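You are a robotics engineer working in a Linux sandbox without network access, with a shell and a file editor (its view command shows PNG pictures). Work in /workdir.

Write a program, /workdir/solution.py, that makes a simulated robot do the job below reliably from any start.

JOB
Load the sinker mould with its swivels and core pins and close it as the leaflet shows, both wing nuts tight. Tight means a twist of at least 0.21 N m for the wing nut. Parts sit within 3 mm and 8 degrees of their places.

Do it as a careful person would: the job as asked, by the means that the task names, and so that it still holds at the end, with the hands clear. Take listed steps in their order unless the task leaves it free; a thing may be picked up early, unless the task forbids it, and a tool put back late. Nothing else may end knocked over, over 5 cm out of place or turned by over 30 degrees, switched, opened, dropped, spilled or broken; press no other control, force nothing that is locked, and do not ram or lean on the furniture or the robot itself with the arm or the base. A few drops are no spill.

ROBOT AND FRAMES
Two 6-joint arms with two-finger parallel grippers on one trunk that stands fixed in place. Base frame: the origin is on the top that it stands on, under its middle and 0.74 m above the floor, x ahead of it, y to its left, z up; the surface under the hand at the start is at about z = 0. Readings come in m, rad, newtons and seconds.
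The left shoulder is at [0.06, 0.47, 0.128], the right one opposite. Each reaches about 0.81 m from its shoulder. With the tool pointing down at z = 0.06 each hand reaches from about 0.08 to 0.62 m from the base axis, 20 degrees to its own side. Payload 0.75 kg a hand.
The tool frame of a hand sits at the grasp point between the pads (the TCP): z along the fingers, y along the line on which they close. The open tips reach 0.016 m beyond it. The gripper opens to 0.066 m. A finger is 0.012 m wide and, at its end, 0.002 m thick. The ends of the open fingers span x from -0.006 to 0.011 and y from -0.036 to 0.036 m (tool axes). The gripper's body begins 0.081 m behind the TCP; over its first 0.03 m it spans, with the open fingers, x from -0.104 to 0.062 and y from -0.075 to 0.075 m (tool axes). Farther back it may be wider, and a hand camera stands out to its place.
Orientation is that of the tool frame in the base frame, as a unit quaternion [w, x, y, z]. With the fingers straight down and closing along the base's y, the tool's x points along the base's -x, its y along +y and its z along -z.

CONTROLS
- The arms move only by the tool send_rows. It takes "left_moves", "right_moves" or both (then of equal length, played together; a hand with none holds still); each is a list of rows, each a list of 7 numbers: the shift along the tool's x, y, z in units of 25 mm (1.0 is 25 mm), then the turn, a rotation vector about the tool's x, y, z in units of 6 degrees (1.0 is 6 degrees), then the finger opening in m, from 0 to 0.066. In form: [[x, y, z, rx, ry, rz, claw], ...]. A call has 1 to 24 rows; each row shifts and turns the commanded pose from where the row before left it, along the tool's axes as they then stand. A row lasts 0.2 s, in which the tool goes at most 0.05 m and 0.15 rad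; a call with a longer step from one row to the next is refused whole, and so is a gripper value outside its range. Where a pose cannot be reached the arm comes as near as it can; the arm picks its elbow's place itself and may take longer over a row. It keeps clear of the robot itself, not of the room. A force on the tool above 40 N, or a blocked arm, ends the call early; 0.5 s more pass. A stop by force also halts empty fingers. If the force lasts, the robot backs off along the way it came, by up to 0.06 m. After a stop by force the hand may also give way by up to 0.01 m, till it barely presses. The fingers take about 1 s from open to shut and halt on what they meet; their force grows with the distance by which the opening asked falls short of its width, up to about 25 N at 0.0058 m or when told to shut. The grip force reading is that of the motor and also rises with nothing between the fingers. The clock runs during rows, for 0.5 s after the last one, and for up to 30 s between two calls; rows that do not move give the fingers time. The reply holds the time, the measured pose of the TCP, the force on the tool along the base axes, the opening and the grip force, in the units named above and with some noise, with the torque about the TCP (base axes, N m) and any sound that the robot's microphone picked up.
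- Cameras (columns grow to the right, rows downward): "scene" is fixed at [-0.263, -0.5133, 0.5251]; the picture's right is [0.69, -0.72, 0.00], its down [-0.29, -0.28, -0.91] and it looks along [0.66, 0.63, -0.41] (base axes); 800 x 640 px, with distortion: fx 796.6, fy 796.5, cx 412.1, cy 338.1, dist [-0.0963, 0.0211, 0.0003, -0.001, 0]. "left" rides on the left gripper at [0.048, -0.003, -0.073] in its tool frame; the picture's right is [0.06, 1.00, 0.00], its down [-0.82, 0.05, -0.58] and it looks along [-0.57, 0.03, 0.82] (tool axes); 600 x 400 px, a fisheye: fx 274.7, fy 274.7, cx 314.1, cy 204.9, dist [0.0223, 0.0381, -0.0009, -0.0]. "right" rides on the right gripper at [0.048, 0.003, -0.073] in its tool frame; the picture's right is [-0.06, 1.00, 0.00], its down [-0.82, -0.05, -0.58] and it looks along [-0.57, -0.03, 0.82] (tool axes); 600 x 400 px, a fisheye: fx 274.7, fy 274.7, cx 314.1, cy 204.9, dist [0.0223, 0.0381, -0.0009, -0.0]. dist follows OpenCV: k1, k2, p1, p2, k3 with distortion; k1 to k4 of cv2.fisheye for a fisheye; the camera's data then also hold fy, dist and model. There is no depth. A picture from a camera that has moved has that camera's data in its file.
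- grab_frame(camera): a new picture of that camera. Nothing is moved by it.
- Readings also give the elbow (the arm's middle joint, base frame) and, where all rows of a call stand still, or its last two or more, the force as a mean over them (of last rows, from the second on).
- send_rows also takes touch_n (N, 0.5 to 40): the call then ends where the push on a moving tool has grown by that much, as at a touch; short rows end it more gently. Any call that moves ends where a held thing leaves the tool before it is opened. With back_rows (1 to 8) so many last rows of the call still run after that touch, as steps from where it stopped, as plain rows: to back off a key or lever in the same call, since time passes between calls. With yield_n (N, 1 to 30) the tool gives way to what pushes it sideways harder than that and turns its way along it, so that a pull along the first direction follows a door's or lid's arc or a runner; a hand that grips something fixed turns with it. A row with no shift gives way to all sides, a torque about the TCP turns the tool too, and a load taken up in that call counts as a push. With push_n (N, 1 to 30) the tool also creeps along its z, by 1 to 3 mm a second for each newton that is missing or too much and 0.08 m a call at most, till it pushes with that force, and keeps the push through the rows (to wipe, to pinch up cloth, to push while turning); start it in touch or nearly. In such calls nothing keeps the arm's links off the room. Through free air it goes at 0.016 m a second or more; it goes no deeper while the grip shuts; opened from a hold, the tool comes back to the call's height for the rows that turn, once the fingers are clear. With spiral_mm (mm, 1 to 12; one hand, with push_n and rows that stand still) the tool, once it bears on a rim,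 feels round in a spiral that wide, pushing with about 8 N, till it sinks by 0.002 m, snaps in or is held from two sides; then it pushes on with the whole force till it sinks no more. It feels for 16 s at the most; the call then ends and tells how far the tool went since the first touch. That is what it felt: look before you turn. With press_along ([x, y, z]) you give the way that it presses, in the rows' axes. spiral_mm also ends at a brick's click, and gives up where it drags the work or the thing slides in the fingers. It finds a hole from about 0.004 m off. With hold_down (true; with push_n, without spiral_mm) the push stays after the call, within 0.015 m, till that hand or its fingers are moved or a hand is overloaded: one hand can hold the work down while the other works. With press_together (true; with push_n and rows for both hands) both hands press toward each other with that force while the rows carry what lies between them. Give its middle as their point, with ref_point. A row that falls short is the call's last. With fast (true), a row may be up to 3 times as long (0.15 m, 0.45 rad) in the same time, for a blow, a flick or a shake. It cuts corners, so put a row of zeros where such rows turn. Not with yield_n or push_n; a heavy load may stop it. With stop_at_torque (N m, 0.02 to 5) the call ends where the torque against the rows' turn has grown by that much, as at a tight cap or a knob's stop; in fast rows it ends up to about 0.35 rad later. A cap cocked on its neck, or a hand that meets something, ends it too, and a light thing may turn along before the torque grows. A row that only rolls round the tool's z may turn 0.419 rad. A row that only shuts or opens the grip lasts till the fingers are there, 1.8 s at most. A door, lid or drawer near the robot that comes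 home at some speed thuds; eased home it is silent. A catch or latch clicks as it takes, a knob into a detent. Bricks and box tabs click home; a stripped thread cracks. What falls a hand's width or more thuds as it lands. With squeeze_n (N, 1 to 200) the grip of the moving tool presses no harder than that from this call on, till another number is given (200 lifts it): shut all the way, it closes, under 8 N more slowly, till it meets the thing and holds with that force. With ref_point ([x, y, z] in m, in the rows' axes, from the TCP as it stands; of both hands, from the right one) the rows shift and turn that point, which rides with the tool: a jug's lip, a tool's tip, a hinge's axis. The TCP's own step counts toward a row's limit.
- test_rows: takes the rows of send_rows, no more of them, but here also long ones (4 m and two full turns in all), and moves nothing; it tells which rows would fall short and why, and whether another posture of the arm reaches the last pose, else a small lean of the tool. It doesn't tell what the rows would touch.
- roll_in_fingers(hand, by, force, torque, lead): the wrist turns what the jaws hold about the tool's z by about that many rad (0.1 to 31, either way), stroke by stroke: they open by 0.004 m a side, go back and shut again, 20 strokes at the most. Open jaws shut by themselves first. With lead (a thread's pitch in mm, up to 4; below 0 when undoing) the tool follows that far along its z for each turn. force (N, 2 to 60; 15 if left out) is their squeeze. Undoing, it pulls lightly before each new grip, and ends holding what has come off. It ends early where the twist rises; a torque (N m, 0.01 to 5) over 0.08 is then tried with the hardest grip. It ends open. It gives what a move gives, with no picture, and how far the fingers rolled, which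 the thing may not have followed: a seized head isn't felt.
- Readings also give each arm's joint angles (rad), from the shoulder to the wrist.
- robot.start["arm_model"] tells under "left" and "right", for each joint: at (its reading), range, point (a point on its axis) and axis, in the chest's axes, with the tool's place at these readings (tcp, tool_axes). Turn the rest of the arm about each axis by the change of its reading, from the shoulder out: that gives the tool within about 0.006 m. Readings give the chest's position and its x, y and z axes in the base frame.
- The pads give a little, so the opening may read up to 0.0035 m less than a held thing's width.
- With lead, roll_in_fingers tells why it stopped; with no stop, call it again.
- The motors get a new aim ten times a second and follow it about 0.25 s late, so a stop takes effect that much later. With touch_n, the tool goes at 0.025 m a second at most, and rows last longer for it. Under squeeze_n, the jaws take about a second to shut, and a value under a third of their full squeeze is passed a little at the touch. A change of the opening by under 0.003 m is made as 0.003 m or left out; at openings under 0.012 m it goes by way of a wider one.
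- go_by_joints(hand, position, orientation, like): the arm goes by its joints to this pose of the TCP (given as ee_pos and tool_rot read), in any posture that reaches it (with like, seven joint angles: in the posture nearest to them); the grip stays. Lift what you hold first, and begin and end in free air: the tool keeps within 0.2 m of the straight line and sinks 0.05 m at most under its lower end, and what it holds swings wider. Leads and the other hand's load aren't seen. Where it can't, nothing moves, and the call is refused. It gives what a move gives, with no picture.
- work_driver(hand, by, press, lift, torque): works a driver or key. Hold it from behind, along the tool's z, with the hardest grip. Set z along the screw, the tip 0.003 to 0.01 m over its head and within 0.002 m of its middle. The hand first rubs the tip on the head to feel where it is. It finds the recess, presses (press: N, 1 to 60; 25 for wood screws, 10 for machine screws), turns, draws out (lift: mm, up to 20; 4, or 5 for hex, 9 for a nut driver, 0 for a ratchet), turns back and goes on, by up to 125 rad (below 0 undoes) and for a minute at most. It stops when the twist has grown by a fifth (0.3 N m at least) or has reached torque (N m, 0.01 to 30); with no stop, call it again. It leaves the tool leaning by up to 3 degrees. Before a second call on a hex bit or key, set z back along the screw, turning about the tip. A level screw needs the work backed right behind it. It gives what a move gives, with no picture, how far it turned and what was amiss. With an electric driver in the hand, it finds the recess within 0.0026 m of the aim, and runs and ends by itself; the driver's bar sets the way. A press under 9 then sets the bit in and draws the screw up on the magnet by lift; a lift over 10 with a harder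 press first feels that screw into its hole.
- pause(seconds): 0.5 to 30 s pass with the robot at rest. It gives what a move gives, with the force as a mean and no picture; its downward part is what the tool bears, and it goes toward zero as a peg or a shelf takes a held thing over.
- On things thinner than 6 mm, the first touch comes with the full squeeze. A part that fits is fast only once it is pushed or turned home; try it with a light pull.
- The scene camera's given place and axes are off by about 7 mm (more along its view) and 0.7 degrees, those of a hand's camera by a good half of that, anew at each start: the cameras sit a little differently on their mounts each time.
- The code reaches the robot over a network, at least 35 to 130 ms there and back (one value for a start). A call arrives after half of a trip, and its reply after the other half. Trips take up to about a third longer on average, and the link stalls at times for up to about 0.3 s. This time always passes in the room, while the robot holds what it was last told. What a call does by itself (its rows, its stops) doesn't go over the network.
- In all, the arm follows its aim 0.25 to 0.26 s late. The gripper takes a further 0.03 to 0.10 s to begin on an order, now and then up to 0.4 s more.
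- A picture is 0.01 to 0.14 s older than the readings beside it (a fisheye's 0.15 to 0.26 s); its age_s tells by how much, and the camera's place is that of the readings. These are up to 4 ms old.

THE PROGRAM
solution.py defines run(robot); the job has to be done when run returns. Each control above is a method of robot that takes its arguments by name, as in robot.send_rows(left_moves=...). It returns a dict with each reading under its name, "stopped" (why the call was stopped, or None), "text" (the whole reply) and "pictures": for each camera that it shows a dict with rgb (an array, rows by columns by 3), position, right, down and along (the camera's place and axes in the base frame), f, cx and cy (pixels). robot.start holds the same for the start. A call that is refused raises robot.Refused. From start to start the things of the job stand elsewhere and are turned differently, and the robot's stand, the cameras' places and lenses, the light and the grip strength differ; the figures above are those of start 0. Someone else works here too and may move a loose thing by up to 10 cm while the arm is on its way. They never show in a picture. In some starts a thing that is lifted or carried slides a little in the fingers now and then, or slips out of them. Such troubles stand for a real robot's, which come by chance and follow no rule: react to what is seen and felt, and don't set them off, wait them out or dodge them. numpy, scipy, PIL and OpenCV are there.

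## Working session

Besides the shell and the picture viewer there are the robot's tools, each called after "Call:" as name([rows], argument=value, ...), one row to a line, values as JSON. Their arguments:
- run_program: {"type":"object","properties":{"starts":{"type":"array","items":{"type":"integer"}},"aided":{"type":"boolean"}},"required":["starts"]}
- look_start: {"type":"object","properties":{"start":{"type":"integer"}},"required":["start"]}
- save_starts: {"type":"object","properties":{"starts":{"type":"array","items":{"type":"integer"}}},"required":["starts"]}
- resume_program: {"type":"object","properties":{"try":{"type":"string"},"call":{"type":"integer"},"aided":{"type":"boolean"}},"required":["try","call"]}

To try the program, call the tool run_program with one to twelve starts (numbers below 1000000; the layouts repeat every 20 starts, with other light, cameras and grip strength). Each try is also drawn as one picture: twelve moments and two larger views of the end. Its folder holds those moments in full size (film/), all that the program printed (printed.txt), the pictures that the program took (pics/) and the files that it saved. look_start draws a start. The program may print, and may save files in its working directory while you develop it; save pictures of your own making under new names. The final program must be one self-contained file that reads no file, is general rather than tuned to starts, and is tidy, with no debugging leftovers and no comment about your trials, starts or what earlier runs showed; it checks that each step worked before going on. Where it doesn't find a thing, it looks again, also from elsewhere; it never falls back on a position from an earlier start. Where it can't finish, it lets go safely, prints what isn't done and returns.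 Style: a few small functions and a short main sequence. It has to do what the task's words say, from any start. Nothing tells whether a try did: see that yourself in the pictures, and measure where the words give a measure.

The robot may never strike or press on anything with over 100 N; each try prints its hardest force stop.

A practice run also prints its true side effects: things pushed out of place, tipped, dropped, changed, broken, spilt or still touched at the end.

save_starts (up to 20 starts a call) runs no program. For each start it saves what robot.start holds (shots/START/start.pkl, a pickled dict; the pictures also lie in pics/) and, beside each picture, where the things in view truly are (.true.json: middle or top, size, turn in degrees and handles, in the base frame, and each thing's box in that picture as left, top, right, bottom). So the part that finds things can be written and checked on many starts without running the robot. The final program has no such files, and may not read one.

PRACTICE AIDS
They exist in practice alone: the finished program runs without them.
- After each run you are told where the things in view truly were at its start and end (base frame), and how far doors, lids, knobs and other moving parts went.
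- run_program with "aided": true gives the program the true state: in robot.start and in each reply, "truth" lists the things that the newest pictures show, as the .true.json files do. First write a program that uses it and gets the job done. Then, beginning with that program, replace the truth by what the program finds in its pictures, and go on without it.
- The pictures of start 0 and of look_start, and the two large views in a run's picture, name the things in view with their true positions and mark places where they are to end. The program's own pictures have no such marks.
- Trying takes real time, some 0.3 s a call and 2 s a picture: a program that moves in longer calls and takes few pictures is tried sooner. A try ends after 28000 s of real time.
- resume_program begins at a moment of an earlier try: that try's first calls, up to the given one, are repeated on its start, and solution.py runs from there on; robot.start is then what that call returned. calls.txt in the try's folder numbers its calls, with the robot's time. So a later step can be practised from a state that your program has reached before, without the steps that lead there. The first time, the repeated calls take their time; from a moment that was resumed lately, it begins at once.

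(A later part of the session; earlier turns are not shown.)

```bash
cd /workdir; cat dev/dbg.py; cat dev/summ.sh; cat dev/drop.py; cat dev/full.py; cat dev/plantest.py
```

```text
import resource,pickle,time,os,sys,traceback
np.set_printoptions(precision=2,suppress=True,linewidth=200)
_LIMIT=[1500]; _LOG=open('log.txt','w'); _N=[0]; _DRAW=[True]; _IMS={}; _T0=time.time()
def LOG(*a):
    print('%4d'%_N[0],*a,file=_LOG,flush=True)
def P6(T):
    v=untwist(T); return '[%.2f %.2f %.2f | %.1f %.1f %.1f]'%(*v[:3],*np.degrees(v[3:]))
class Counted:
    def __init__(s,r): s.r=r; s.start=r.start; s.Refused=r.Refused
    def __getattr__(s,n):
        def f(**k):
            _N[0]+=1
            if _N[0]>_LIMIT[0]: raise SystemError('call limit')
            out=getattr(s.r,n)(**k)
            if out.get('stopped'): LOG('STOPPED',n,out['stopped'][:300].replace('\n',' '))
            t=out.get('text','')
            if 'sound' in t or 'hear' in t: LOG('SOUND',[l for l in t.split('\n') if 'sound' in l or 'hear' in l])
            if 'truth' in out: s.truth=out['truth']
            return out
        return f
def _wrap(owner,name,after):
    f=getattr(owner,name) if not isinstance(owner,dict) else owner[name]
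    def g(*a,**k):
        r=f(*a,**k); after(r,*a,**k); return r
    if isinstance(owner,dict): owner[name]=g
    else: setattr(owner,name,g)
def _draw(pic,things,others,color):
    key=pic.n=pic.number
    if key not in _IMS:
        _IMS[key]=cv2.resize((255*(pic.rgb[...,::-1]/255.)**0.8).astype(np.uint8),None,fx=2,fy=2,interpolation=cv2.INTER_CUBIC)
        while len(_IMS)>4: _IMS.pop(next(iter(_IMS)))
    im=_IMS[key]
    P,_=visible_edges(pic,things,others,pic.frame)
    if len(P):
        for u in (pic.project(P)+0.5)*2-0.5: cv2.circle(im,(int(u[0]*16),int(u[1]*16)),10,color,-1,cv2.LINE_AA,4)
    cv2.imwrite('o%04d.jpg'%pic.n,im,[1,88])
def _look(pic,cell,arm,*a,**k):
    LOG('look',arm.side,'%.2f'%pic.share,'tip',apply(arm.tool,PAD).round(1),'corr',apply(arm.tool,PAD)-_BEFORE[0],'open %.1f'%arm.opening)
    _draw(pic,cell.things(),pic.fingers+([(arm.part.kind.shape,arm.tool@arm.held)] if arm.part else []),(0,255,0))
    pickle.dump(dict(camera=pic.camera,tool=arm.tool,opening=arm.opening,side=arm.side,mount=arm.gauge.mount,reading=arm.reading,held=arm.held if arm.part else None,
        part=cell.parts.index(arm.part) if arm.part else None,poses=[p.pose for p in cell.parts]),open('v%04d.pkl'%_N[0],'wb'))
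_wrap(Cell,'look',_look)
_BEFORE=[0]
_wrap(Arm,'picture',lambda r,arm:(_BEFORE.__setitem__(0,apply(arm.tool,PAD)),setattr(r,'number',_N[0])))
def _refit(r,shape,T,pictures,frame,*a,**k):
    if not _DRAW[0]: return
    LOG('  refit','%.2f'%r[1],'d',P6(inv(frame)@r[0]@inv(T)@frame),'at',r[0][:3,3],'tilt %.1f %.1f'%(angle(r[0][:3,2],Z),90-angle(r[0][:3,0],Z)))
    _draw(pictures[-1],[(shape,r[0])],pictures[-1].fingers,(255,0,255))
_wrap(globals(),'refit',_refit)
_ag=agreement
def agreement(*a):
    d=_DRAW[0]; _DRAW[0]=False; r=_ag(*a); _DRAW[0]=d; LOG('  agree %.2f'%r); return r
_hs=has_slid
def has_slid(arm,pictures):
    _DRAW[0]=False; r=_hs(arm,pictures); _DRAW[0]=True
    if r: LOG('SLID?',len(pictures))
    return r
_wrap(globals(),'scan',lambda r,shape,T,pictures,frame,*a,**k:_DRAW[0] and difference(r,T)>(0.1,0.1) and LOG('  scan',P6(inv(frame)@r@inv(T)@frame)))
def _miss(tag):
    def f(r,arm,tool,*a,**k):
        p=a[0] if tag=='sink' else PAD; LOG('   ',tag,'z %.1f'%apply(tool,p)[2],'miss',apply(arm.tool,p)-apply(tool,p),'rot',np.degrees(untwist(arm.tool@inv(tool))[3:]).round(1),'push %.1f'%arm.push,r if r is not None else '')
    return f
_wrap(Arm,'glide',_miss('glide')); _wrap(Arm,'sink',_miss('sink'))
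_wrap(Arm,'grip',lambda r,arm,*a,**k:LOG('    grip',a,'-> %.1f'%arm.opening,'force',arm.reply[arm.side+'_grasp_force']))
_wrap(Cell,'get_bearings',lambda r,c,arm:LOG('bearings',arm.side,P6(arm.gauge.stand@inv(arm.shoulder)),P6(inv(MOUNTS[arm.side])@arm.gauge.mount)))
_wrap(Route,'first_grasp',lambda r,route,*a:LOG('=== plan',route.kind.name,r[0].side,'w %.0f'%r[3],'tilt %.0f'%angle((r[1]@r[2])[:3,2],-Z),'q',r[0].joints_for(r[1]@r[2]).round(1)))
_wrap(Route,'destination',lambda r,route,arm,*a:LOG('  = dest',r[0][:3,3],r[2],'part tilt %.0f'%angle(r[0][:3,2],Z),'tilt %.0f'%angle((r[0]@inv(arm.held))[:3,2],-Z),'q',arm.joints_for(r[0]@inv(arm.held)).round(1)))
_wrap(globals(),'lower',lambda r,cell,arm,goal,entry:LOG('  PECK',arm.part.kind.name,'entry',entry,'%.1f%s'%(-arm.miss(goal@inv(arm.held),foot(arm,goal))[2],'' if r else '!')))
_wrap(Arm,'wiggle',lambda r,arm,p:LOG('WIGGLE'))
_wrap(globals(),'has_entered',lambda r,cell,arm,goal:LOG('entered' if r else 'TILTED'))
_wrap(globals(),'stroke',lambda r,arm,idle:LOG('  TIGHT' if r else '  stroke','q %.2f twist %.2f idle %.2f'%(arm.reading[5],arm.twist,idle),'open %.1f'%arm.opening,apply(arm.tool,HUB)))
_wrap(Arm,'roll',lambda r,arm,*a,**k:LOG('    creep q %.2f %.2f'%(arm.reading[5],arm.twist),'aim %.2f open %.1f'%(arm.aim[5],arm.opening),apply(arm.tool,HUB)))
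_wrap(globals(),'stance',lambda r,cell,part:LOG('=== plan screw',r[0].side,'tilt %.0f'%angle(r[1][:3,2],-Z),'q',r[0].joints_for(r[1]).round(1)))
_wrap(globals(),'fit',lambda r,cell,part:save_state(cell,cell.parts.index(part)))
_wrap(globals(),'search',lambda r,cell,*a:save_state(cell,'found'))
_wrap(globals(),'is_seated',lambda r,part:np.linalg.norm(part.pose[:3,3]-part.goal[:3,3])<30 and LOG('SEATED' if r else 'NOTSEATED',part.kind.name,part.pose[:3,3]-part.goal[:3,3],'%.1f deg'%part.kind.mismatch(part.pose,part.goal)[1]))
_rec=recognise
def recognise(cell,kind,place,pictures,terrain,att):
    _DRAW[0]=False; r=_rec(cell,kind,place,pictures,terrain,att); _DRAW[0]=True
    LOG(' recog',kind.name,place.round(),len(pictures),len(att),'%.2f'%r[0],r[1][:3,3].round(1),'tilt %.0f'%angle(r[1][:3,2],Z))
    if r[0]>0.5 and pictures: _draw(pictures[-1],[(kind.shape,r[1])],pictures[-1].fingers,(255,0,255))
    return r
_TROUBLES=[3]
def _tinit(s,*a):
    Exception.__init__(s,*a); LOG('TROUBLE',*a); _TROUBLES[0]-=1
    if _TROUBLES[0]<0: raise SystemError('trouble limit')
Trouble.__init__=_tinit
def save_state(cell,tag=''):
    def arm(a): return dict(gauge=a.gauge.__dict__,aim=a.aim,asked=a.asked,held=a.held,span=a.span,part=cell.parts.index(a.part) if a.part else None,reading=a.reading,opening=a.opening,shoulder=a.shoulder,side=a.side)
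    pickle.dump(dict(arms=[arm(a) for a in cell.arms],active=cell.arms.index(cell.active),parts=[(p.pose,p.fitted,p.last_seen) for p in cell.parts]),open('s%04d.pkl'%_N[0],'wb')); LOG('STATE',tag)
def load_state(robot,f):
    d=pickle.load(open(f,'rb')); _N[0]=int(f[-8:-4]); old=robot.start
    robot.start=pickle.load(open('/workdir/shots/1/start.pkl','rb')); cell=Cell(robot); robot.start=old
    for p,(T,ok,l) in zip(cell.parts,d['parts']): p.pose,p.fitted,p.last_seen=T,ok,l
    for a,s in zip(cell.arms,d['arms']):
        a.gauge.__dict__.update(s.pop('gauge')); a.__dict__.update(s); a.reply=old; a.part=None if s['part'] is None else cell.parts[s['part']]
    cell.active=cell.arms[d['active']]; return cell
def guarded(f):
    def run(robot):
        try: f(Counted(robot))
        except Exception:
            LOG(traceback.format_exc()); print(traceback.format_exc()[-300:])
        print('calls',_N[0],'time %d'%(time.time()-_T0),'cpu %d'%time.process_time(),'MB %d'%(resource.getrusage(0).ru_maxrss/1024))
    return run
#!/bin/bash
# summ.sh runs/NNN : short digest of each log
for d in $1_start*; do echo "== $d"; awk '
$2=="PECK"{printf "%s ",$NF; next}
$2=="==="{printf "\n%s %s/%s ",$1,$4,($5~/left|right/?$5:$6); next}
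$2=="=" && $0~/False/{printf "(spot) "; next}
$2~/SEATED/{s=$0; sub(/.*\[/,"[",s); gsub(/  +/," ",s); printf "%s %s",($2=="SEATED"?"ok":"NOT"),s; next}
$2~/TROUBLE|TIGHT|SLID|WIGGLE|TILTED|STOPPED|SOUND|NUT|Traceback/{s=$0; printf "<%s> ",substr(s,1,90); next}
END{print ""}' $d/log.txt; done
# dev only: lets go of chosen parts once, to exercise the recovery
_RNG=[None]; _DROPS={}
def _let_fall(arm,tag):
    LOG('TROUBLE-MADE',tag,arm.part.kind.name,(arm.tool@arm.held)[:3,3])
    arm.grip(arm.span+5); arm.grip(0); raise Trouble('dropped')
_lift0=Arm.lift
def _lift(arm,height):
    d=_DROPS.get(arm.part)
    if d and d[0]=='lift':
        del _DROPS[arm.part]; _lift0(arm,d[1]); _let_fall(arm,d)
    _lift0(arm,height)
Arm.lift=_lift
_put0=put
def put(cell,arm,goal,entry):
    d=_DROPS.pop(arm.part,None)
    if d:
        end=shift(z=entry+28)@goal@inv(arm.held)
        T=arm.tool@twist(untwist(inv(arm.tool)@end)*d[1]); T[2,3]=max(T[2,3],end[2,3],arm.tool[2,3])
        cell.travel(arm,T); _let_fall(arm,d)
    _put0(cell,arm,goal,entry)
def _choose(robot,cell,which,modes):
    rng=np.random.default_rng(int(robot.start['pictures']['left']['rgb'].sum()))
    for i in which:
        m=modes[rng.integers(len(modes))]
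        _DROPS[cell.parts[i]]=('lift',int(rng.uniform(12,40))) if m=='lift' else ('way',round(min(rng.uniform(0.2,1.2),1),2))
@guarded
def run(robot):
    _LIMIT[0]=LIMIT; _TROUBLES[0]=20
    cell=Cell(robot); _choose(robot,cell,WHICH,MODES)
    for a in cell.arms: cell.get_bearings(a)
    search(cell,cell.parts[10:])
    for i in WHICH:
        n=_N[0]; _LIMIT[0]=min(n+330,LIMIT)
        try: fit(cell,cell.parts[i])
        except (Failure,SystemError) as e:
            LOG('TROUBLE-GAVEUP',e); print('gave up',i,e); _LIMIT[0]=_N[0]+60
            if _N[0]>=LIMIT: break
            stand_clear(cell)
def tighten(cell,part): LOG('NUTDONE')
_LIMIT[0]=2200; _TROUBLES[0]=10
run=guarded(run)
import sys; sys.path.insert(0,'/workdir/dev')
from tools import *
load('10','20','25','30','35','40','45','50','55','60','65','67','70','75')
class R: pass
YB={0:110,18:110,5:60,17:-40,13:-90}
def fake(st):
    r=R(); r.start=pickle.load(open(f'/workdir/shots/{st%20}/start.pkl','rb')); c=Cell(r)
    for a in c.arms: a.gauge.stand=shift(-360,-YB.get(st%20,10))@a.shoulder
    return c
def desc(a,T): q=a.joints_for(T); return 'tilt %2d el %5.2f r %4.1f %4.1f %4.1f'%(angle(T[:3,2],-Z),q[2],q[3],q[4],q[5])
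def chain(c,p):
    for k in range(5):
        t=time.time(); r=Route(c.arms,p,c.terrain(p))
        try: a,p.pose,g,w=r.first_grasp(p.pose); a.held=inv(g); end,rest,final=r.destination(a,True)
        except Trouble as e: print(e); break
        print('%-11s %-5s w%.0f'%(p.kind.name,a.side,w),desc(a,p.pose@g),'|',desc(a,end@g),final or (*end[:2,3].round().tolist(),round(angle(end[:3,2],Z))),'%.1fs'%(time.time()-t)); p.pose=rest if end is not rest else shift(*end[:2,3],18)@NUT.rests[1]
        if final: break
if __name__=='__main__':
  for st in map(int,sys.argv[1:]):
    c=fake(st); print('start',st)
    for p in c.parts[:10]: chain(c,p)
    for p,T in zip(c.parts[10:],(shift(28,-140,22.5),shift(3,-200,22.5),shift(40,-337,18)@turn(Z,30)@NUT.rests[1],pose((68.7,-401.5,5.1),Rotation.from_matrix(np.array([[-.67,-.68,.28],[.57,-.23,.79],[-.48,.69,.54]]).T).as_matrix()))): p.pose=T; chain(c,p)
    for p in c.parts[12:]:
        p.pose=p.goal; a,T=stance(c,p); print('screw',a.side,desc(a,T))
```

```bash
cd /workdir; ls runs/039_start133 | head -20; grep -n "" runs/039_start133/log.txt | awk -F: '$1>0' | grep -E "pick|put|dest|TROUBLE|Trouble|DROP|drop|let_go|rest" | cut -c1-220 | sed -n 1,80p
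```

```text
calls.txt
film
film.png
log.txt
o0023.jpg
o0025.jpg
o0027.jpg
o0029.jpg
o0031.jpg
o0033.jpg
o0035.jpg
o0037.jpg
o0039.jpg
o0042.jpg
o0044.jpg
o0046.jpg
o0049.jpg
o0051.jpg
o0053.jpg
o0055.jpg
66:  79   = dest [-115.    50.    31.3] False part tilt 0 tilt 3 q [-1.2  0.7 -0.5  0.   1.3 -0.4]
67:  80 TROUBLE-MADE ('way', 0.33) dowel [ 20.47 210.91  72.2 ]
70:  82 TROUBLE dropped
172: 176 TROUBLE the dowel is not where it was
199: 200 TROUBLE the dowel is not where it was
268: 267 TROUBLE the dowel cannot be reached
271: 269 TROUBLE the dowel cannot be reached
274: 271 TROUBLE the dowel cannot be reached
277: 273 TROUBLE the dowel cannot be reached
280: 275 TROUBLE the dowel cannot be reached
283: 277 TROUBLE the dowel cannot be reached
286: 279 TROUBLE the dowel cannot be reached
289: 281 TROUBLE the dowel cannot be reached
292: 283 TROUBLE the dowel cannot be reached
295: 285 TROUBLE the dowel cannot be reached
298: 287 TROUBLE the dowel cannot be reached
301: 289 TROUBLE the dowel cannot be reached
304: 291 TROUBLE the dowel cannot be reached
305: 291 TROUBLE-GAVEUP the dowel cannot be reached
320: 309   = dest [11.7 14.  36.5] True part tilt 0 tilt 10 q [ 0.9  0.7 -0.5 -0.1  1.5 -2.2]
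321: 310 TROUBLE-MADE ('way', 0.24) swivel [-64.72 129.88  63.25]
324: 312 TROUBLE dropped
353: 343   = dest [-76.19 102.07  23.87] False part tilt 49 tilt 0 q [-1.1  0.6 -0.3 -0.   1.3 -0.1]
386: 377   = dest [-76.44 102.7   23.43] False part tilt 47 tilt 0 q [-1.1  0.6 -0.3 -0.   1.2 -0.1]
417: 405   = dest [-76.51 102.72  23.28] False part tilt 47 tilt 0 q [-1.1  0.6 -0.3 -0.   1.2 -0.1]
449: 434   = dest [-76.56 102.8   23.68] False part tilt 48 tilt 0 q [-1.1  0.6 -0.3 -0.   1.2 -0.1]
480: 463   = dest [-76.7  102.35  24.39] False part tilt 47 tilt 0 q [-1.1  0.6 -0.3 -0.   1.2 -0.1]
513: 497   = dest [-76.64 103.07  23.26] False part tilt 48 tilt 0 q [-1.1  0.6 -0.3 -0.   1.2 -0.1]
544: 528   = dest [-76.39 102.65  24.29] False part tilt 46 tilt 0 q [-1.1  0.6 -0.3 -0.   1.2 -0.1]
576: 555   = dest [-76.19 102.26  23.58] False part tilt 48 tilt 0 q [-1.1  0.6 -0.3 -0.   1.2 -0.1]
609: 587   = dest [-76.32 102.35  24.29] False part tilt 48 tilt 0 q [-1.1  0.6 -0.3 -0.   1.2 -0.1]
640: 623 TROUBLE-GAVEUP call limit
657: 641   = dest [  9.  -14.   36.6] True part tilt 0 tilt 0 q [ 0.8  0.5 -0.2  0.   1.2  0.9]
658: 642 TROUBLE-MADE ('way', 0.99) core pin [ 10.66 -15.23  77.72]
661: 644 TROUBLE dropped
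691: 675   = dest [  9.  -14.   36.6] True part tilt 0 tilt 1 q [ 0.9  0.5 -0.1 -0.   1.2  0.9]
724: 709   = dest [67.  98.  37.7] True part tilt 0 tilt 17 q [-1.   0.8 -0.6  0.3  1.2 -1. ]
725: 710 TROUBLE-MADE ('way', 0.74) dowel [ 71.38 161.95  83.18]
728: 712 TROUBLE dropped
752: 742   = dest [67.  98.  37.7] True part tilt 0 tilt 19 q [-1.   0.8 -0.6  0.3  1.2 -1. ]
802: 815   = dest [11.7 42.  36.5] True part tilt 0 tilt 11 q [-1.   0.9 -0.9 -0.1  1.4  2.2]
803: 818 TROUBLE-MADE ('way', 0.76) swivel [-14.12  78.02  76.81]
806: 820 TROUBLE dropped
854: 860   = dest [-116.66  -53.06   23.58] False part tilt 77 tilt 0 q [1.  0.2 0.4 0.  1.  0. ]
886: 901 TROUBLE-GAVEUP call limit
```

```bash
cd /workdir; sed -n 321,420p runs/039_start133/log.txt | cut -c1-200; sed -n 803,890p runs/039_start133/log.txt | cut -c1-200
```

```text
 310 TROUBLE-MADE ('way', 0.24) swivel [-64.72 129.88  63.25]
 311     grip (12.7,) -> 12.8 force 0.0
 312     grip (0,) -> 0.0 force 20.1
 312 TROUBLE dropped
 313     grip (8.0,) -> 7.9 force 0.0
 314     glide z 92.3 miss [-0.01 -0.64 -0.  ] rot [-0.  -0.  -0.3] push -4.5 
 316 look right 0.83 tip [-63.3  99.7  66.7] corr [0.72 0.33 0.22] open 66.0
 318 look right 0.79 tip [-89.5 139.3  75.6] corr [-0.23 -0.16  0.06] open 66.0
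 318   scan [4.00 4.00 0.00 | 0.0 0.0 0.0]
 318   refit 0.10 d [-0.11 -0.13 0.02 | 0.4 0.0 -0.7] at [-60.16 132.21  22.72] tilt 0.4 0.3
 320 look right 0.87 tip [-114.8   81.3  145.2] corr [-0.44  0.02 -0.19] open 66.0
 322 look right 0.87 tip [-56.3 115.4 130.5] corr [-0.03  0.95  0.84] open 66.0
 322  recog swivel [-64. 128.  23.] 2 60 0.76 [-55.2 137.7  22. ] tilt 32
 324 look right 0.84 tip [-64.2  95.4  73.9] corr [ 0.73 -0.62 -0.55] open 66.0
 326 look right 0.79 tip [-89.7 139.6  75.7] corr [-0.12 -0.19 -0.05] open 66.0
 326  recog swivel [-64. 128.  23.] 2 60 0.70 [-55.7 137.2  23.3] tilt 52
 326   refit 0.67 d [0.31 0.22 0.09 | -0.5 0.4 -0.5] at [-55.43 137.47  22.79] tilt 50.7 0.0
 326 STATE found
 326 === plan swivel left w 10 tilt 0 q [-1.   0.6 -0.2 -0.   1.2 -0.5]
 329 look left 0.83 tip [-19.6 165.9  81.6] corr [ 0.74  0.56 -0.49] open 19.4
 329   refit 0.79 d [-0.02 0.18 0.23 | 0.3 -0.4 -1.1] at [-55.45 137.64  22.93] tilt 49.5 -0.2
 330     glide z 58.9 miss [0.05 1.79 0.6 ] rot [-0.2  0.   0.4] push 0.4 
 331     glide z 43.9 miss [0.43 2.04 0.61] rot [-0.1 -0.1  0.2] push 3.6 
 332 look left 0.81 tip [-55.5 140.1  43.8] corr [-0.5   0.38 -0.73] open 19.4
 332   refit 0.69 d [-0.03 0.02 0.38 | 0.6 -1.0 -0.1] at [-55.47 137.67  23.08] tilt 48.9 -0.4
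 332   agree 0.60
 337     sink z 28.1 miss [-0.51 -0.08 -0.19] rot [-0.1  0.6 -0.2] push 1.1 True
 340     sink z 24.4 miss [-0.8  -0.08  0.11] rot [-0.2  0.6 -0.2] push 1.7 True
 341     grip (0,) -> 8.1 force 25.2
 342     glide z 53.8 miss [-0.27  1.69 -1.6 ] rot [ 0.  -0.   0.2] push -4.9 
 343 look left 0.85 tip [-56.9 138.8  52.3] corr [ 0.06 -0.31  0.12] open 8.1
 343   refit 0.40 d [-0.18 -0.05 -0.01 | -2.1 -0.2 -1.0] at [ 2.39  0.01 11.23] tilt 131.3 0.5
 343   = dest [-76.19 102.07  23.87] False part tilt 49 tilt 0 q [-1.1  0.6 -0.3 -0.   1.3 -0.1]
 345 look left 0.83 tip [-74.9 106.6  57.9] corr [-0.34  0.51  0.12] open 8.1
 345   agree 0.44
 345   refit 0.47 d [-0.13 -0.14 0.00 | 0.6 0.1 -1.0] at [ 2.27 -0.14 11.18] tilt 130.3 0.4
 346     glide z 38.4 miss [0.59 2.53 0.14] rot [-0.2  0.2  0.7] push 2.4 
 347 look left 0.77 tip [-76.  105.1  39.3] corr [-0.01 -0.54  0.76] open 8.1
 347   agree 0.49
 347   refit 0.47 d [0.03 -0.10 0.00 | 1.2 -0.1 -0.9] at [ 2.29 -0.24 11.19] tilt 128.8 0.7
 348     glide z 46.0 miss [ 0.91  1.57 -0.55] rot [-0.   0.1  0.2] push -1.4 
 349     glide z 35.0 miss [0.76 2.23 0.36] rot [ 0.2 -0.   0.3] push 2.5 
 354     sink z 20.6 miss [-0.2  -0.01  0.26] rot [-0.1 -0.1 -0. ] push 1.7 True
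 355     sink z 19.4 miss [-0.4  -0.21  0.15] rot [-0.1 -0.1 -0. ] push 5.5 True
 355   PECK swivel entry 0 0.5
 356     grip (16.6,) -> 16.3 force 0.1
 357     glide z 53.9 miss [ 0.77  2.24 -1.67] rot [ 0.  -0.2  0.3] push -4.5 
 358 look left 0.79 tip [-77.4 104.5  51.7] corr [ 0.12 -0.19 -0.52] open 16.3
 359     glide z 85.6 miss [-1.8   0.58 -0.18] rot [-0.1 -0.1  0.1] push -4.9 
 360 look left 0.80 tip [-45.6 122.   85. ] corr [ 0.24  0.06 -0.47] open 16.3
 360   refit 0.68 d [0.13 0.11 0.14 | -0.0 -1.0 0.2] at [-76.06 102.19  22.84] tilt 49.2 -0.5
 360 === plan swivel left w 10 tilt 0 q [-1.1  0.6 -0.3 -0.   1.3 -0.1]
 362 look left 0.83 tip [-43.2 121.3  80.8] corr [0.81 0.22 0.38] open 19.1
 362   refit 0.73 d [-0.11 -0.12 0.13 | 0.0 -0.8 0.6] at [-76.17 102.06  22.83] tilt 49.3 -0.3
 363     glide z 58.8 miss [1.21 2.39 0.05] rot [-0.3 -0.4 -0.1] push 2.7 
 364     glide z 43.8 miss [1.65 1.63 1.96] rot [-0.4 -0.5  0.1] push 3.1 
 365 look left 0.75 tip [-75.7 103.6  45.6] corr [-1.15 -0.1  -0.19] open 19.1
 365   refit 0.70 d [0.02 0.06 0.17 | 0.3 -1.1 0.1] at [-76.15 102.12  22.87] tilt 48.9 -0.2
 365   agree 0.64
 371     sink z 27.9 miss [ 0.07 -0.5  -0.18] rot [-0.4  0.1  0. ] push 3.5 True
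 374     sink z 24.2 miss [-0.33  0.22  0.02] rot [-0.4  0.1  0. ] push 2.9 True
 375     grip (0,) -> 8.1 force 24.7
 376     glide z 53.9 miss [-0.22  1.1  -0.71] rot [-0.3 -0.1  0.1] push -4.5 
 377 look left 0.80 tip [-76.6 103.5  53.1] corr [ 0.25  0.03 -0.11] open 8.1
 377   refit 0.64 d [0.14 0.06 -0.01 | -1.9 -0.8 -0.4] at [ 3.06  0.11 11.67] tilt 132.6 1.0
 377   = dest [-76.44 102.7   23.43] False part tilt 47 tilt 0 q [-1.1  0.6 -0.3 -0.   1.2 -0.1]
 379 look left 0.80 tip [-76.2 103.2  52.5] corr [-0.14 -0.06  0.25] open 8.1
 379   agree 0.65
 379   refit 0.65 d [0.01 -0.02 -0.02 | -0.8 0.0 0.4] at [ 3.07  0.1  11.65] tilt 133.5 1.0
 380     glide z 38.5 miss [-1.81  1.38 -0.16] rot [ 0.1 -0.5  0.2] push 3.4 
 381 look left 0.79 tip [-78.7 104.2  38.2] corr [-0.18 -0.08 -0.12] open 8.1
 381   agree 0.65
 381   refit 0.65 d [-0.00 -0.01 -0.03 | -0.3 0.1 0.1] at [ 3.08  0.11 11.62] tilt 133.9 0.9
 384     sink z 20.2 miss [-0.42  1.11 -0.47] rot [ 1.  -0.2 -0.3] push 0.0 True
 385     sink z 19.0 miss [-0.32  0.5  -0.19] rot [ 0.9  0.1 -0. ] push 0.7 True
 385   PECK swivel entry 0 0.1
 386     grip (16.6,) -> 16.3 force 0.0
 387     glide z 54.5 miss [-0.81  1.38 -1.71] rot [-0.1  0.   0.2] push -4.6 
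 388 look left 0.78 tip [-76.2 104.9  52.7] corr [ 0.03 -0.1  -0.12] open 16.3
 389     glide z 84.1 miss [-0.56  0.51 -1.23] rot [0.1 0.1 0.1] push -4.3 
 390 look left 0.81 tip [-41.1 123.8  82.9] corr [-0.11  0.04  0.05] open 16.3
 390   refit 0.68 d [-0.11 0.28 0.25 | 0.3 -0.6 -0.3] at [-76.54 102.99  22.95] tilt 49.3 -0.0
 390 === plan swivel left w 9 tilt 0 q [-1.1  0.6 -0.3 -0.   1.2 -0.1]
 392 look left 0.81 tip [-38.1 124.4  75.9] corr [0.4  0.31 0.22] open 19.1
 392   refit 0.77 d [-0.07 -0.07 0.09 | -0.1 -0.5 -0.5] at [-76.62 102.92  22.79] tilt 49.6 -0.3
 393     glide z 58.8 miss [ 0.97  2.33 -0.63] rot [ 0.2 -0.2  0.2] push 2.3 
 394     glide z 43.8 miss [ 0.79  2.08 -0.02] rot [ 0.2 -0.3  0.3] push 3.3 
 395 look left 0.76 tip [-76.  104.8  43.7] corr [-0.2  -0.16 -0.04] open 19.1
 395   refit 0.70 d [-0.00 0.04 0.15 | 0.1 -0.8 -0.3] at [-76.62 102.96  22.85] tilt 49.2 -0.3
 395   agree 0.63
 400     sink z 27.8 miss [-0.98 -0.64  0.09] rot [-0.1  0.1 -0.1] push 3.5 True
 402     sink z 24.1 miss [-0.98 -0.44  0.28] rot [-0.2  0.2 -0.1] push 2.4 True
 403     grip (0,) -> 8.1 force 25.0
 404     glide z 54.2 miss [-0.4   1.69 -2.01] rot [ 0.1 -0.1  0.1] push -4.0 
 405 look left 0.76 tip [-78.2 104.   52.2] corr [-0.02 -0.2   0.01] open 8.1
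 405   refit 0.58 d [-0.09 -0.01 -0.02 | -2.1 -1.2 0.2] at [ 3.11  0.05 11.91] tilt 132.9 1.2
 405   = dest [-76.51 102.72  23.28] False part tilt 47 tilt 0 q [-1.1  0.6 -0.3 -0.   1.2 -0.1]
 407 look left 0.81 tip [-77.9 105.6  52.7] corr [0.11 0.05 0.  ] open 8.1
 407   agree 0.65
 407   refit 0.60 d [-0.04 0.02 -0.03 | -1.7 0.2 0.6] at [ 3.1   0.11 11.87] tilt 134.7 1.1
 818 TROUBLE-MADE ('way', 0.76) swivel [-14.12  78.02  76.81]
 819     grip (12.9,) -> 12.8 force 0.1
 820     grip (0,) -> 0.0 force 19.9
 820 TROUBLE dropped
 821     grip (8.0,) -> 7.9 force 0.1
 822     glide z 103.7 miss [ 0.86  1.47 -3.68] rot [ 0.4 -0.2  0.3] push -3.1 
 825 look left 0.80 tip [-37.4  66.5  83. ] corr [ 1.01 -0.69 -0.25] open 66.0
 827 look left 0.78 tip [-18.5 106.6  84.3] corr [-0.22 -0.26  0.37] open 66.0
 827   scan [-3.00 0.00 0.00 | 0.0 0.0 -3.7]
 827   refit 0.16 d [0.15 0.18 0.00 | -0.1 -0.0 -1.2] at [-17.43  79.44  42.65] tilt 1.2 0.8
 829 look left 0.77 tip [-76.5  70.9 135.1] corr [-0.01  0.14 -0.62] open 66.0
 831 look left 0.83 tip [ -5.9 140.6 142.6] corr [-0.34 -0.3   0.64] open 66.0
 831  recog swivel [-15.  79.  43.] 2 60 0.34 [-8.2 69.4 40.1] tilt 22
 831  recog swivel [-68.  87.  23.] 2 60 0.20 [-67.9  89.3  21.6] tilt 51
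 831  recog swivel [-78.  66.  24.] 2 60 0.36 [-63.7  69.   24.1] tilt 53
 831  recog swivel [-40.  69.  24.] 2 60 0.36 [-54.2  71.   22.5] tilt 59
 831  recog swivel [-12.  32.  30.] 2 60 0.38 [-6.8 40.9 38.1] tilt 41
 831  recog swivel [21. 71. 42.] 2 60 0.43 [23.6 56.7 40.9] tilt 10
 831  recog swivel [64. 77. 43.] 1 60 0.50 [63.7 84.7 42.2] tilt 10
 831  recog swivel [-12.  82.  29.] 2 60 0.33 [-8.1 69.4 39.8] tilt 9
 831  recog swivel [  9. 116.  27.] 2 60 0.29 [ 12.6 105.7  28.1] tilt 34
 831  recog swivel [-10.  55.  29.] 2 60 0.36 [-15.2  44.4  37.1] tilt 11
 831  recog swivel [ -36. -157.   28.] 2 60 0.51 [ -42.8 -155.7   24.2] tilt 42
 831  recog swivel [  47. -112.   44.] 1 60 0.57 [  37.  -103.7   81.4] tilt 25
 834 look right 0.87 tip [  45.5 -139.6  101.8] corr [-0.48 -0.4  -0.31] open 65.8
 836 look right 0.87 tip [ 44.7 -90.7  99.9] corr [0.1  0.25 0.39] open 65.8
 836  recog swivel [  47. -112.   44.] 2 60 0.36 [  55.5 -108.6   43.5] tilt 17
 836  recog swivel [ -84. -157.   28.] 1 60 0.43 [ -79.5 -156.5   33.4] tilt 5
 836  recog swivel [-55.  67.  23.] 2 60 0.61 [-59.7  66.8  23.1] tilt 69
 838 look right 0.84 tip [-41.5  43.6  83. ] corr [-0.02 -0.04  0.2 ] open 65.8
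 840 look right 0.86 tip [-68.3  83.3  78.5] corr [ 0.27 -0.18 -0.27] open 65.8
 840  recog swivel [-55.  67.  23.] 2 60 0.60 [-60.   67.   23.9] tilt 77
 842 look right 0.79 tip [-31.1  63.1  78.7] corr [-0.31  0.38  0.07] open 65.8
 844 look right 0.82 tip [-76.9  62.8  70. ] corr [-0.22 -0.22  0.03] open 65.8
 844   refit 0.65 d [0.03 -0.12 0.04 | 1.2 0.4 -0.3] at [-59.97  66.84  23.91] tilt 78.1 1.0
 844   refit 0.61 d [0.04 -0.05 -0.09 | 0.8 0.5 -0.0] at [-59.96  66.92  23.78] tilt 77.7 0.9
 844 STATE found
 844 === plan swivel right w 10 tilt 0 q [ 1.1  0.6 -0.3  0.   1.2  1.1]
 846 look right 0.82 tip [-45.3  28.4  72.3] corr [ 0.64 -0.04 -0.3 ] open 18.5
 846   refit 0.57 d [-0.03 0.07 0.06 | 0.2 -0.2 -0.1] at [-59.99  66.98  23.84] tilt 77.9 1.1
 847     glide z 59.8 miss [ 0.96 -1.87  2.93] rot [ 0.  -0.1 -0.1] push -0.9 
 848     glide z 44.8 miss [ 1.62 -1.35  2.45] rot [ 0. -0. -0.] push 3.8 
 849 look right 0.80 tip [-58.8  65.5  47.1] corr [-0.43 -0.15 -0.17] open 18.5
 849   refit 0.60 d [-0.00 0.02 -0.02 | -0.6 -0.3 0.1] at [-59.99  67.    23.82] tilt 77.3 1.3
 849   agree 0.62
 854     sink z 28.8 miss [-0.34 -0.55  0.31] rot [0.4 0.3 0. ] push 2.0 True
 857     sink z 25.1 miss [-0.17  0.67  0.21] rot [ 0.5  0.3 -0.1] push 1.8 True
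 858     grip (0,) -> 8.1 force 25.0
 859     glide z 54.7 miss [-0.64 -1.    0.26] rot [-0.1  0.2 -0.1] push -6.2 
 860 look right 0.83 tip [-60.2  66.7  55.4] corr [0.36 0.15 0.42] open 8.1
 860   refit 0.60 d [0.01 -0.08 -0.00 | 0.3 1.1 0.2] at [ 3.48 -0.09 11.52] tilt 102.9 0.1
 860   = dest [-116.66  -53.06   23.58] False part tilt 77 tilt 0 q [1.  0.2 0.4 0.  1.  0. ]
 862 look right 0.84 tip [-117.5  -51.5   52.3] corr [-0.24  0.09  0.05] open 8.1
 862   agree 0.51
 862   refit 0.62 d [0.01 -0.04 -0.00 | 1.6 3.5 -0.1] at [ 3.55 -0.16 11.51] tilt 104.1 3.8
 863     glide z 38.5 miss [ 0.42 -1.47  1.21] rot [-0.3  0.1  0.2] push -1.8 
 864 look right 0.86 tip [-116.5  -54.3   39.9] corr [-0.22  0.13  0.17] open 8.1
 864   agree 0.61
 864   refit 0.52 d [-0.16 0.05 0.00 | 1.1 3.1 -0.4] at [ 3.46 -0.12 11.42] tilt 105.0 6.9
 865     glide z 45.9 miss [-0.41 -1.39  1.27] rot [-0.3  0.1  0. ] push -2.0 
 866     glide z 34.9 miss [ 0.4  -1.48  2.22] rot [-0.3 -0.1  0.1] push 4.0 
 872     sink z 20.4 miss [ 1.56  0.22 -0.15] rot [ 0.  -0.2 -0.1] push 5.8 True
 876     sink z 19.2 miss [1.51 0.62 0.57] rot [ 0.2 -0.5 -0.1] push 11.1 False
 876   PECK swivel entry 0 0.9
 877     grip (16.6,) -> 16.3 force 0.1
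 878     glide z 55.2 miss [-1.06 -1.09  1.24] rot [-0.2  0.1  0.2] push -5.5 
 879 look right 0.79 tip [-115.7  -54.6   56.4] corr [ 0.04  0.25 -0.09] open 16.3
 880     glide z 88.3 miss [ 0.21 -1.45  0.87] rot [-0.4 -0.1 -0.1] push -4.5 
 881 look right 0.83 tip [-144.1  -28.3   89.3] corr [ 0.15 -0.01  0.14] open 16.3
 881   scan [2.00 2.00 0.00 | -0.0 0.0 -3.7]
 881   refit 0.62 d [-0.53 -1.04 0.35 | 0.4 0.0 0.7] at [-115.18  -52.1    23.93] tilt 77.3 0.2
 881 === plan swivel right w 10 tilt 0 q [1.  0.2 0.4 0.  1.  0. ]
 883 look right 0.80 tip [-75.3 -61.   79.2] corr [-0.1  -0.32  0.31] open 19.1
 883   refit 0.59 d [-0.09 -0.08 0.03 | 0.4 0.0 0.6] at [-115.27  -52.18   23.96] tilt 77.5 0.6
 884     glide z 60.0 miss [ 0.9  -2.4   1.76] rot [-0.2 -0.3 -0.2] push -1.2 
 885     glide z 45.0 miss [ 1.06 -2.14  2.38] rot [-0.2 -0.2 -0.2] push 3.1 
 886 look right 0.83 tip [-114.2  -54.1   47. ] corr [ 0.06  0.2  -0.32] open 19.1
 886   refit 0.58 d [0.01 0.07 -0.11 | 0.1 0.1 0.3] at [-115.27  -52.11   23.84] tilt 77.6 0.5
 886   agree 0.54
 892     sink z 28.8 miss [-2.12  0.8   0.23] rot [-0. -0.  0.] push 4.2 True
 893     glide z 49.8 miss [-1.25 -1.06  0.31] rot [-0.3  0.   0. ] push -5.0 
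 894     glide z 38.8 miss [-1.03 -1.27  2.12] rot [-0.3  0.1  0.2] push 2.8 
 899     sink z 28.8 miss [-0.   -0.78 -0.14] rot [-0.4  0.   0. ] push 2.3 True
 901 TROUBLE-GAVEUP call limit
```

```bash
cd /workdir; sed -n 67,270p runs/039_start133/log.txt | grep -vE "glide|sink|look" | cut -c1-170 | awk '!/recog/ || $0 ~ / 0\.[5-9][0-9] \[/'
```

```text
  80 TROUBLE-MADE ('way', 0.33) dowel [ 20.47 210.91  72.2 ]
  81     grip (11.8,) -> 11.9 force 0.0
  82     grip (0,) -> 0.0 force 19.4
  82 TROUBLE dropped
  83     grip (8.0,) -> 7.9 force 0.1
  88   scan [-4.00 2.00 0.00 | 0.0 0.0 0.0]
  88   refit 0.03 d [0.24 0.37 -0.02 | -0.0 0.1 -0.0] at [ 15.69 213.62  53.28] tilt 0.1 -0.0
  92  recog dowel [-21.  24.  29.] 1 13 0.64 [-13.8  25.6  35.4] tilt 81
  97  recog dowel [-67. 251.  34.] 1 13 0.53 [-75.6 251.7  34.1] tilt 86
  97  recog dowel [  50. -104.   44.] 1 13 0.55 [  62.7 -106.4   42.2] tilt 90
 101  recog dowel [  50. -104.   44.] 2 13 0.52 [  56.5 -100.3   37.8] tilt 90
 105   refit 0.35 d [0.26 -0.15 0.09 | -0.0 0.0 1.0] at [  56.75 -100.43   37.91] tilt 90.0 -90.0
 105  recog dowel [40. 79. 44.] 1 13 0.71 [33.1 72.4 42.2] tilt 89
 109  recog dowel [-67. 169.  35.] 1 13 0.56 [-77.9 169.2  31.3] tilt 2
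 109  recog dowel [  21. -108.   32.] 1 13 0.58 [ 32.5 -98.6  42.5] tilt 82
 117   refit 0.28 d [-0.04 0.18 0.01 | 0.0 -0.2 0.0] at [  30.96 -120.32   27.36] tilt 90.3 -89.7
 117  recog dowel [ 43. 106.  43.] 1 13 0.63 [ 33.3 116.3  29.5] tilt 90
 121  recog dowel [23. 80. 43.] 1 13 0.71 [33.1 72.3 42.1] tilt 89
 125  recog dowel [ 21. -32.  43.] 1 13 0.50 [ 32.3 -37.4  41.7] tilt 84
 125  recog dowel [ 72. 342.  35.] 1 13 0.53 [ 84.7 330.1  43.4] tilt 9
 125  recog dowel [ 21. -62.  44.] 1 13 0.54 [ 33.1 -64.6  41.5] tilt 87
 129  recog dowel [88. 27. 24.] 1 13 0.65 [85.1 20.4 30.3] tilt 90
 133  recog dowel [68. 49. 44.] 1 13 0.62 [78.3 35.1 42.4] tilt 85
 159  recog dowel [  50. -104.   44.] 2 1500 0.63 [ 61.6 -96.6  49.4] tilt 26
 163   refit 0.24 d [0.40 -0.48 -0.52 | 0.9 -0.7 0.5] at [ 62.01 -97.06  48.91] tilt 26.2 19.3
 167  recog dowel [ 21. 109.  30.] 2 1500 0.56 [ 12.3 108.4  40.1] tilt 143
 171   refit 0.45 d [-0.10 -0.07 0.16 | 0.0 -0.3 -0.2] at [ 12.17 108.34  40.29] tilt 142.8 -12.7
 171   refit 0.48 d [-0.03 -0.00 0.07 | 0.1 -0.2 -0.2] at [ 12.25 108.41  40.2 ] tilt 142.7 -12.9
 171 STATE found
 171 === plan dowel right w 8 tilt 22 q [ 1.   0.6 -0.2 -0.   0.8 -1.5]
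 173   scan [-0.00 -1.00 0.00 | -0.0 0.0 -4.3]
 173   refit 0.70 d [-0.34 -0.17 0.04 | 0.9 0.1 -0.1] at [ 11.9  107.24  40.23] tilt 38.2 28.8
 176   refit 0.48 d [-0.03 0.18 -0.04 | 0.1 0.1 0.0] at [ 11.87 107.42  40.19] tilt 38.3 28.9
 176   agree 0.16
 176 TROUBLE the dowel is not where it was
 177     grip (24.7,) -> 24.6 force 0.1
 182   scan [-0.00 2.00 0.00 | 0.0 0.0 0.0]
 182   refit 0.43 d [-0.23 -0.37 0.11 | -1.0 -0.4 -0.1] at [ 11.64 109.05  40.29] tilt 37.3 28.1
 186  recog dowel [ 12. 107.  40.] 2 13 0.57 [ 16.  116.3  30.1] tilt 91
 194   refit 0.46 d [0.03 0.10 0.07 | -0.0 0.0 -0.6] at [ 17.97 117.32  27.81] tilt 91.1 -88.9
 194   refit 0.47 d [0.01 0.20 0.05 | -0.0 0.1 -0.4] at [ 17.95 117.43  27.79] tilt 91.2 -88.8
 194 STATE found
 194 === plan dowel right w 8 tilt 34 q [ 1.2  0.7 -0.3 -0.6  1.  -1.8]
 197   scan [1.00 1.00 -0.00 | 0.0 0.0 0.0]
 197   refit 0.49 d [0.39 -0.33 0.05 | 0.1 0.0 3.1] at [ 19.33 118.1   27.84] tilt 88.8 88.8
 200   scan [2.00 1.00 0.00 | 0.0 0.0 0.0]
 200   refit 0.18 d [0.05 -0.55 0.03 | 0.0 -0.1 1.3] at [ 21.38 118.55  27.87] tilt 88.9 88.9
 200 TROUBLE the dowel is not where it was
 201     grip (25.4,) -> 25.3 force 0.1
 207   scan [-2.00 -1.00 -0.00 | 0.0 -0.0 -4.3]
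 207   refit 0.25 d [-0.69 -0.27 0.03 | 0.0 -0.2 0.1] at [ 18.69 117.28  27.9 ] tilt 89.2 89.2
 211  recog dowel [-66. 157.  28.] 1 13 0.59 [-79.3 161.4  35.1] tilt 100
 211  recog dowel [-17.  26.  24.] 1 13 0.62 [-10.3  28.5  38.1] tilt 2
 215  recog dowel [-64. 202.  26.] 1 13 0.60 [-78.7 201.3  33.1] tilt 90
 220  recog dowel [-106.  157.   30.] 1 13 0.70 [-93.2 157.7  36.6] tilt 91
 224  recog dowel [61. 20. 44.] 1 13 0.52 [52.  13.4 42.6] tilt 99
 229  recog dowel [-106.  202.   25.] 1 13 0.77 [-93.5 201.2  37. ] tilt 89
 238   refit 0.37 d [0.18 -0.48 -0.24 | -0.0 0.1 0.6] at [-95.22 211.19  38.02] tilt 88.8 -88.8
 238  recog dowel [-106.  247.   26.] 1 13 0.58 [-96.3 245.1  35.6] tilt 89
 242  recog dowel [-106.  247.   26.] 2 13 0.50 [-93.8 255.5  33.7] tilt 89
 242  recog dowel [-144.  361.   24.] 1 13 0.50 [-137.   367.6   20.2] tilt 94
 242  recog dowel [   9. -120.   24.] 1 13 0.75 [  16.3 -115.5   30.1] tilt 89
 247  recog dowel [  21. -108.   33.] 1 13 0.75 [  16.4 -115.6   30.1] tilt 89
 251  recog dowel [  21. -108.   33.] 2 13 0.58 [  31.4 -120.3   26.2] tilt 89
 255   refit 0.41 d [0.42 0.27 -0.19 | -0.0 -0.2 0.2] at [  31.84 -119.98   25.99] tilt 89.1 -89.1
 255  recog dowel [ 57. -36.  44.] 1 13 0.75 [ 66.5 -29.6  42.6] tilt 98
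 259  recog dowel [40. 97. 81.] 2 13 0.54 [53.2 97.2 40.9] tilt 96
 263  recog dowel [40. 97. 81.] 2 13 0.70 [ 33.8 107.3  37.6] tilt 84
 267   refit 0.65 d [-0.06 0.08 -0.27 | -0.0 -0.2 0.1] at [ 33.76 107.4   37.3 ] tilt 84.2 -84.2
 267   refit 0.65 d [-0.14 0.14 -0.31 | -0.0 -0.1 0.2] at [ 33.68 107.46  37.25] tilt 84.3 -84.3
 267 STATE found
 267 TROUBLE the dowel cannot be reached
 268     grip (74.0,) -> 66.0 force 0.0
```

```bash
cd /workdir; grep -vE "glide|sink|look" runs/039_start130/log.txt | cut -c1-170 | awk '!/recog/ || $0 ~ / 0\.[5-9][0-9] \[/' | grep -B14 -m1 "swivel cannot be reached"; echo ...; grep -vE "glide|sink|look" runs/039_start130/log.txt | cut -c1-170 | awk '!/recog/ || $0 ~ / 0\.[5-9][0-9] \[/' | grep -B14 -m1 "dowel cannot be reached"
```

```text
 172   scan [1.00 -0.00 0.00 | 0.0 0.0 0.0]
 172   refit 0.67 d [-0.54 -0.04 -0.30 | -0.3 0.3 0.5] at [14.46 42.34 28.4 ] tilt 25.3 -0.3
 172   agree 0.59
 180     grip (0,) -> 0.0 force 31.8
 180 TROUBLE the swivel is not where it was
 181     grip (8.0,) -> 8.0 force 0.4
 186   scan [2.00 4.00 0.00 | 0.0 0.0 0.0]
 186   refit 0.26 d [-0.04 0.23 0.23 | 0.7 0.1 -0.1] at [16.41 46.57 28.93] tilt 25.1 0.7
 190  recog swivel [14. 42. 28.] 2 60 0.56 [16. 35. 29.] tilt 10
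 194  recog swivel [14. 42. 28.] 2 60 0.59 [15.9 35.1 29.3] tilt 19
 198   refit 0.60 d [0.00 -0.09 -0.27 | -0.1 0.6 0.3] at [15.87 35.04 29.04] tilt 19.4 -0.7
 198   refit 0.60 d [0.02 -0.13 -0.22 | 0.4 0.5 -2.7] at [15.88 35.   29.09] tilt 19.3 -0.2
 198 STATE found
 198 NOTSEATED swivel [ 4.18 21.   -7.41] 91.2 deg
 198 TROUBLE the swivel cannot be reached
...
 345   refit 0.20 d [-0.22 0.01 -1.29 | -0.1 -0.2 0.0] at [66.78 98.01 35.41] tilt 0.2 0.2
 349  recog dowel [ -36. -157.   25.] 1 13 0.62 [ -49.3 -156.6   23.2] tilt 91
 354  recog dowel [ -82. -157.   28.] 1 13 0.57 [ -70.4 -156.8   32.5] tilt 88
 362   refit 0.25 d [-0.20 -0.06 -0.03 | 0.0 -0.2 -0.0] at [ -77.16 -166.17   31.75] tilt 87.4 -87.4
 362  recog dowel [  9. 115.  29.] 1 13 0.61 [ 17.6 119.6  29.8] tilt 91
 367  recog dowel [ 43. -94.  44.] 1 13 0.60 [  43.1 -107.1   41.9] tilt 85
 372  recog dowel [ 4. 56. 30.] 2 13 0.53 [17.6 43.3 33. ] tilt 91
 377  recog dowel [67. 98. 35.] 2 1500 0.57 [63.1 98.9 49.6] tilt 21
 381   refit 0.37 d [-0.07 -0.33 -0.22 | 0.4 -0.5 0.2] at [63.06 98.56 49.33] tilt 21.4 4.7
 385  recog dowel [ 53. 135.  24.] 2 1500 0.50 [ 49.5 149.3  22.7] tilt 97
 389   refit 0.50 d [0.32 -0.27 -0.49 | 1.6 0.3 1.0] at [ 49.84 149.03  22.21] tilt 95.8 73.8
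 389   scan [1.00 0.00 0.00 | 0.0 0.0 0.0]
 389   refit 0.52 d [-0.78 0.21 0.00 | -0.0 0.0 2.7] at [ 49.74 149.5   22.  ] tilt 90.0 75.0
 389 STATE found
 389 TROUBLE the dowel cannot be reached
```

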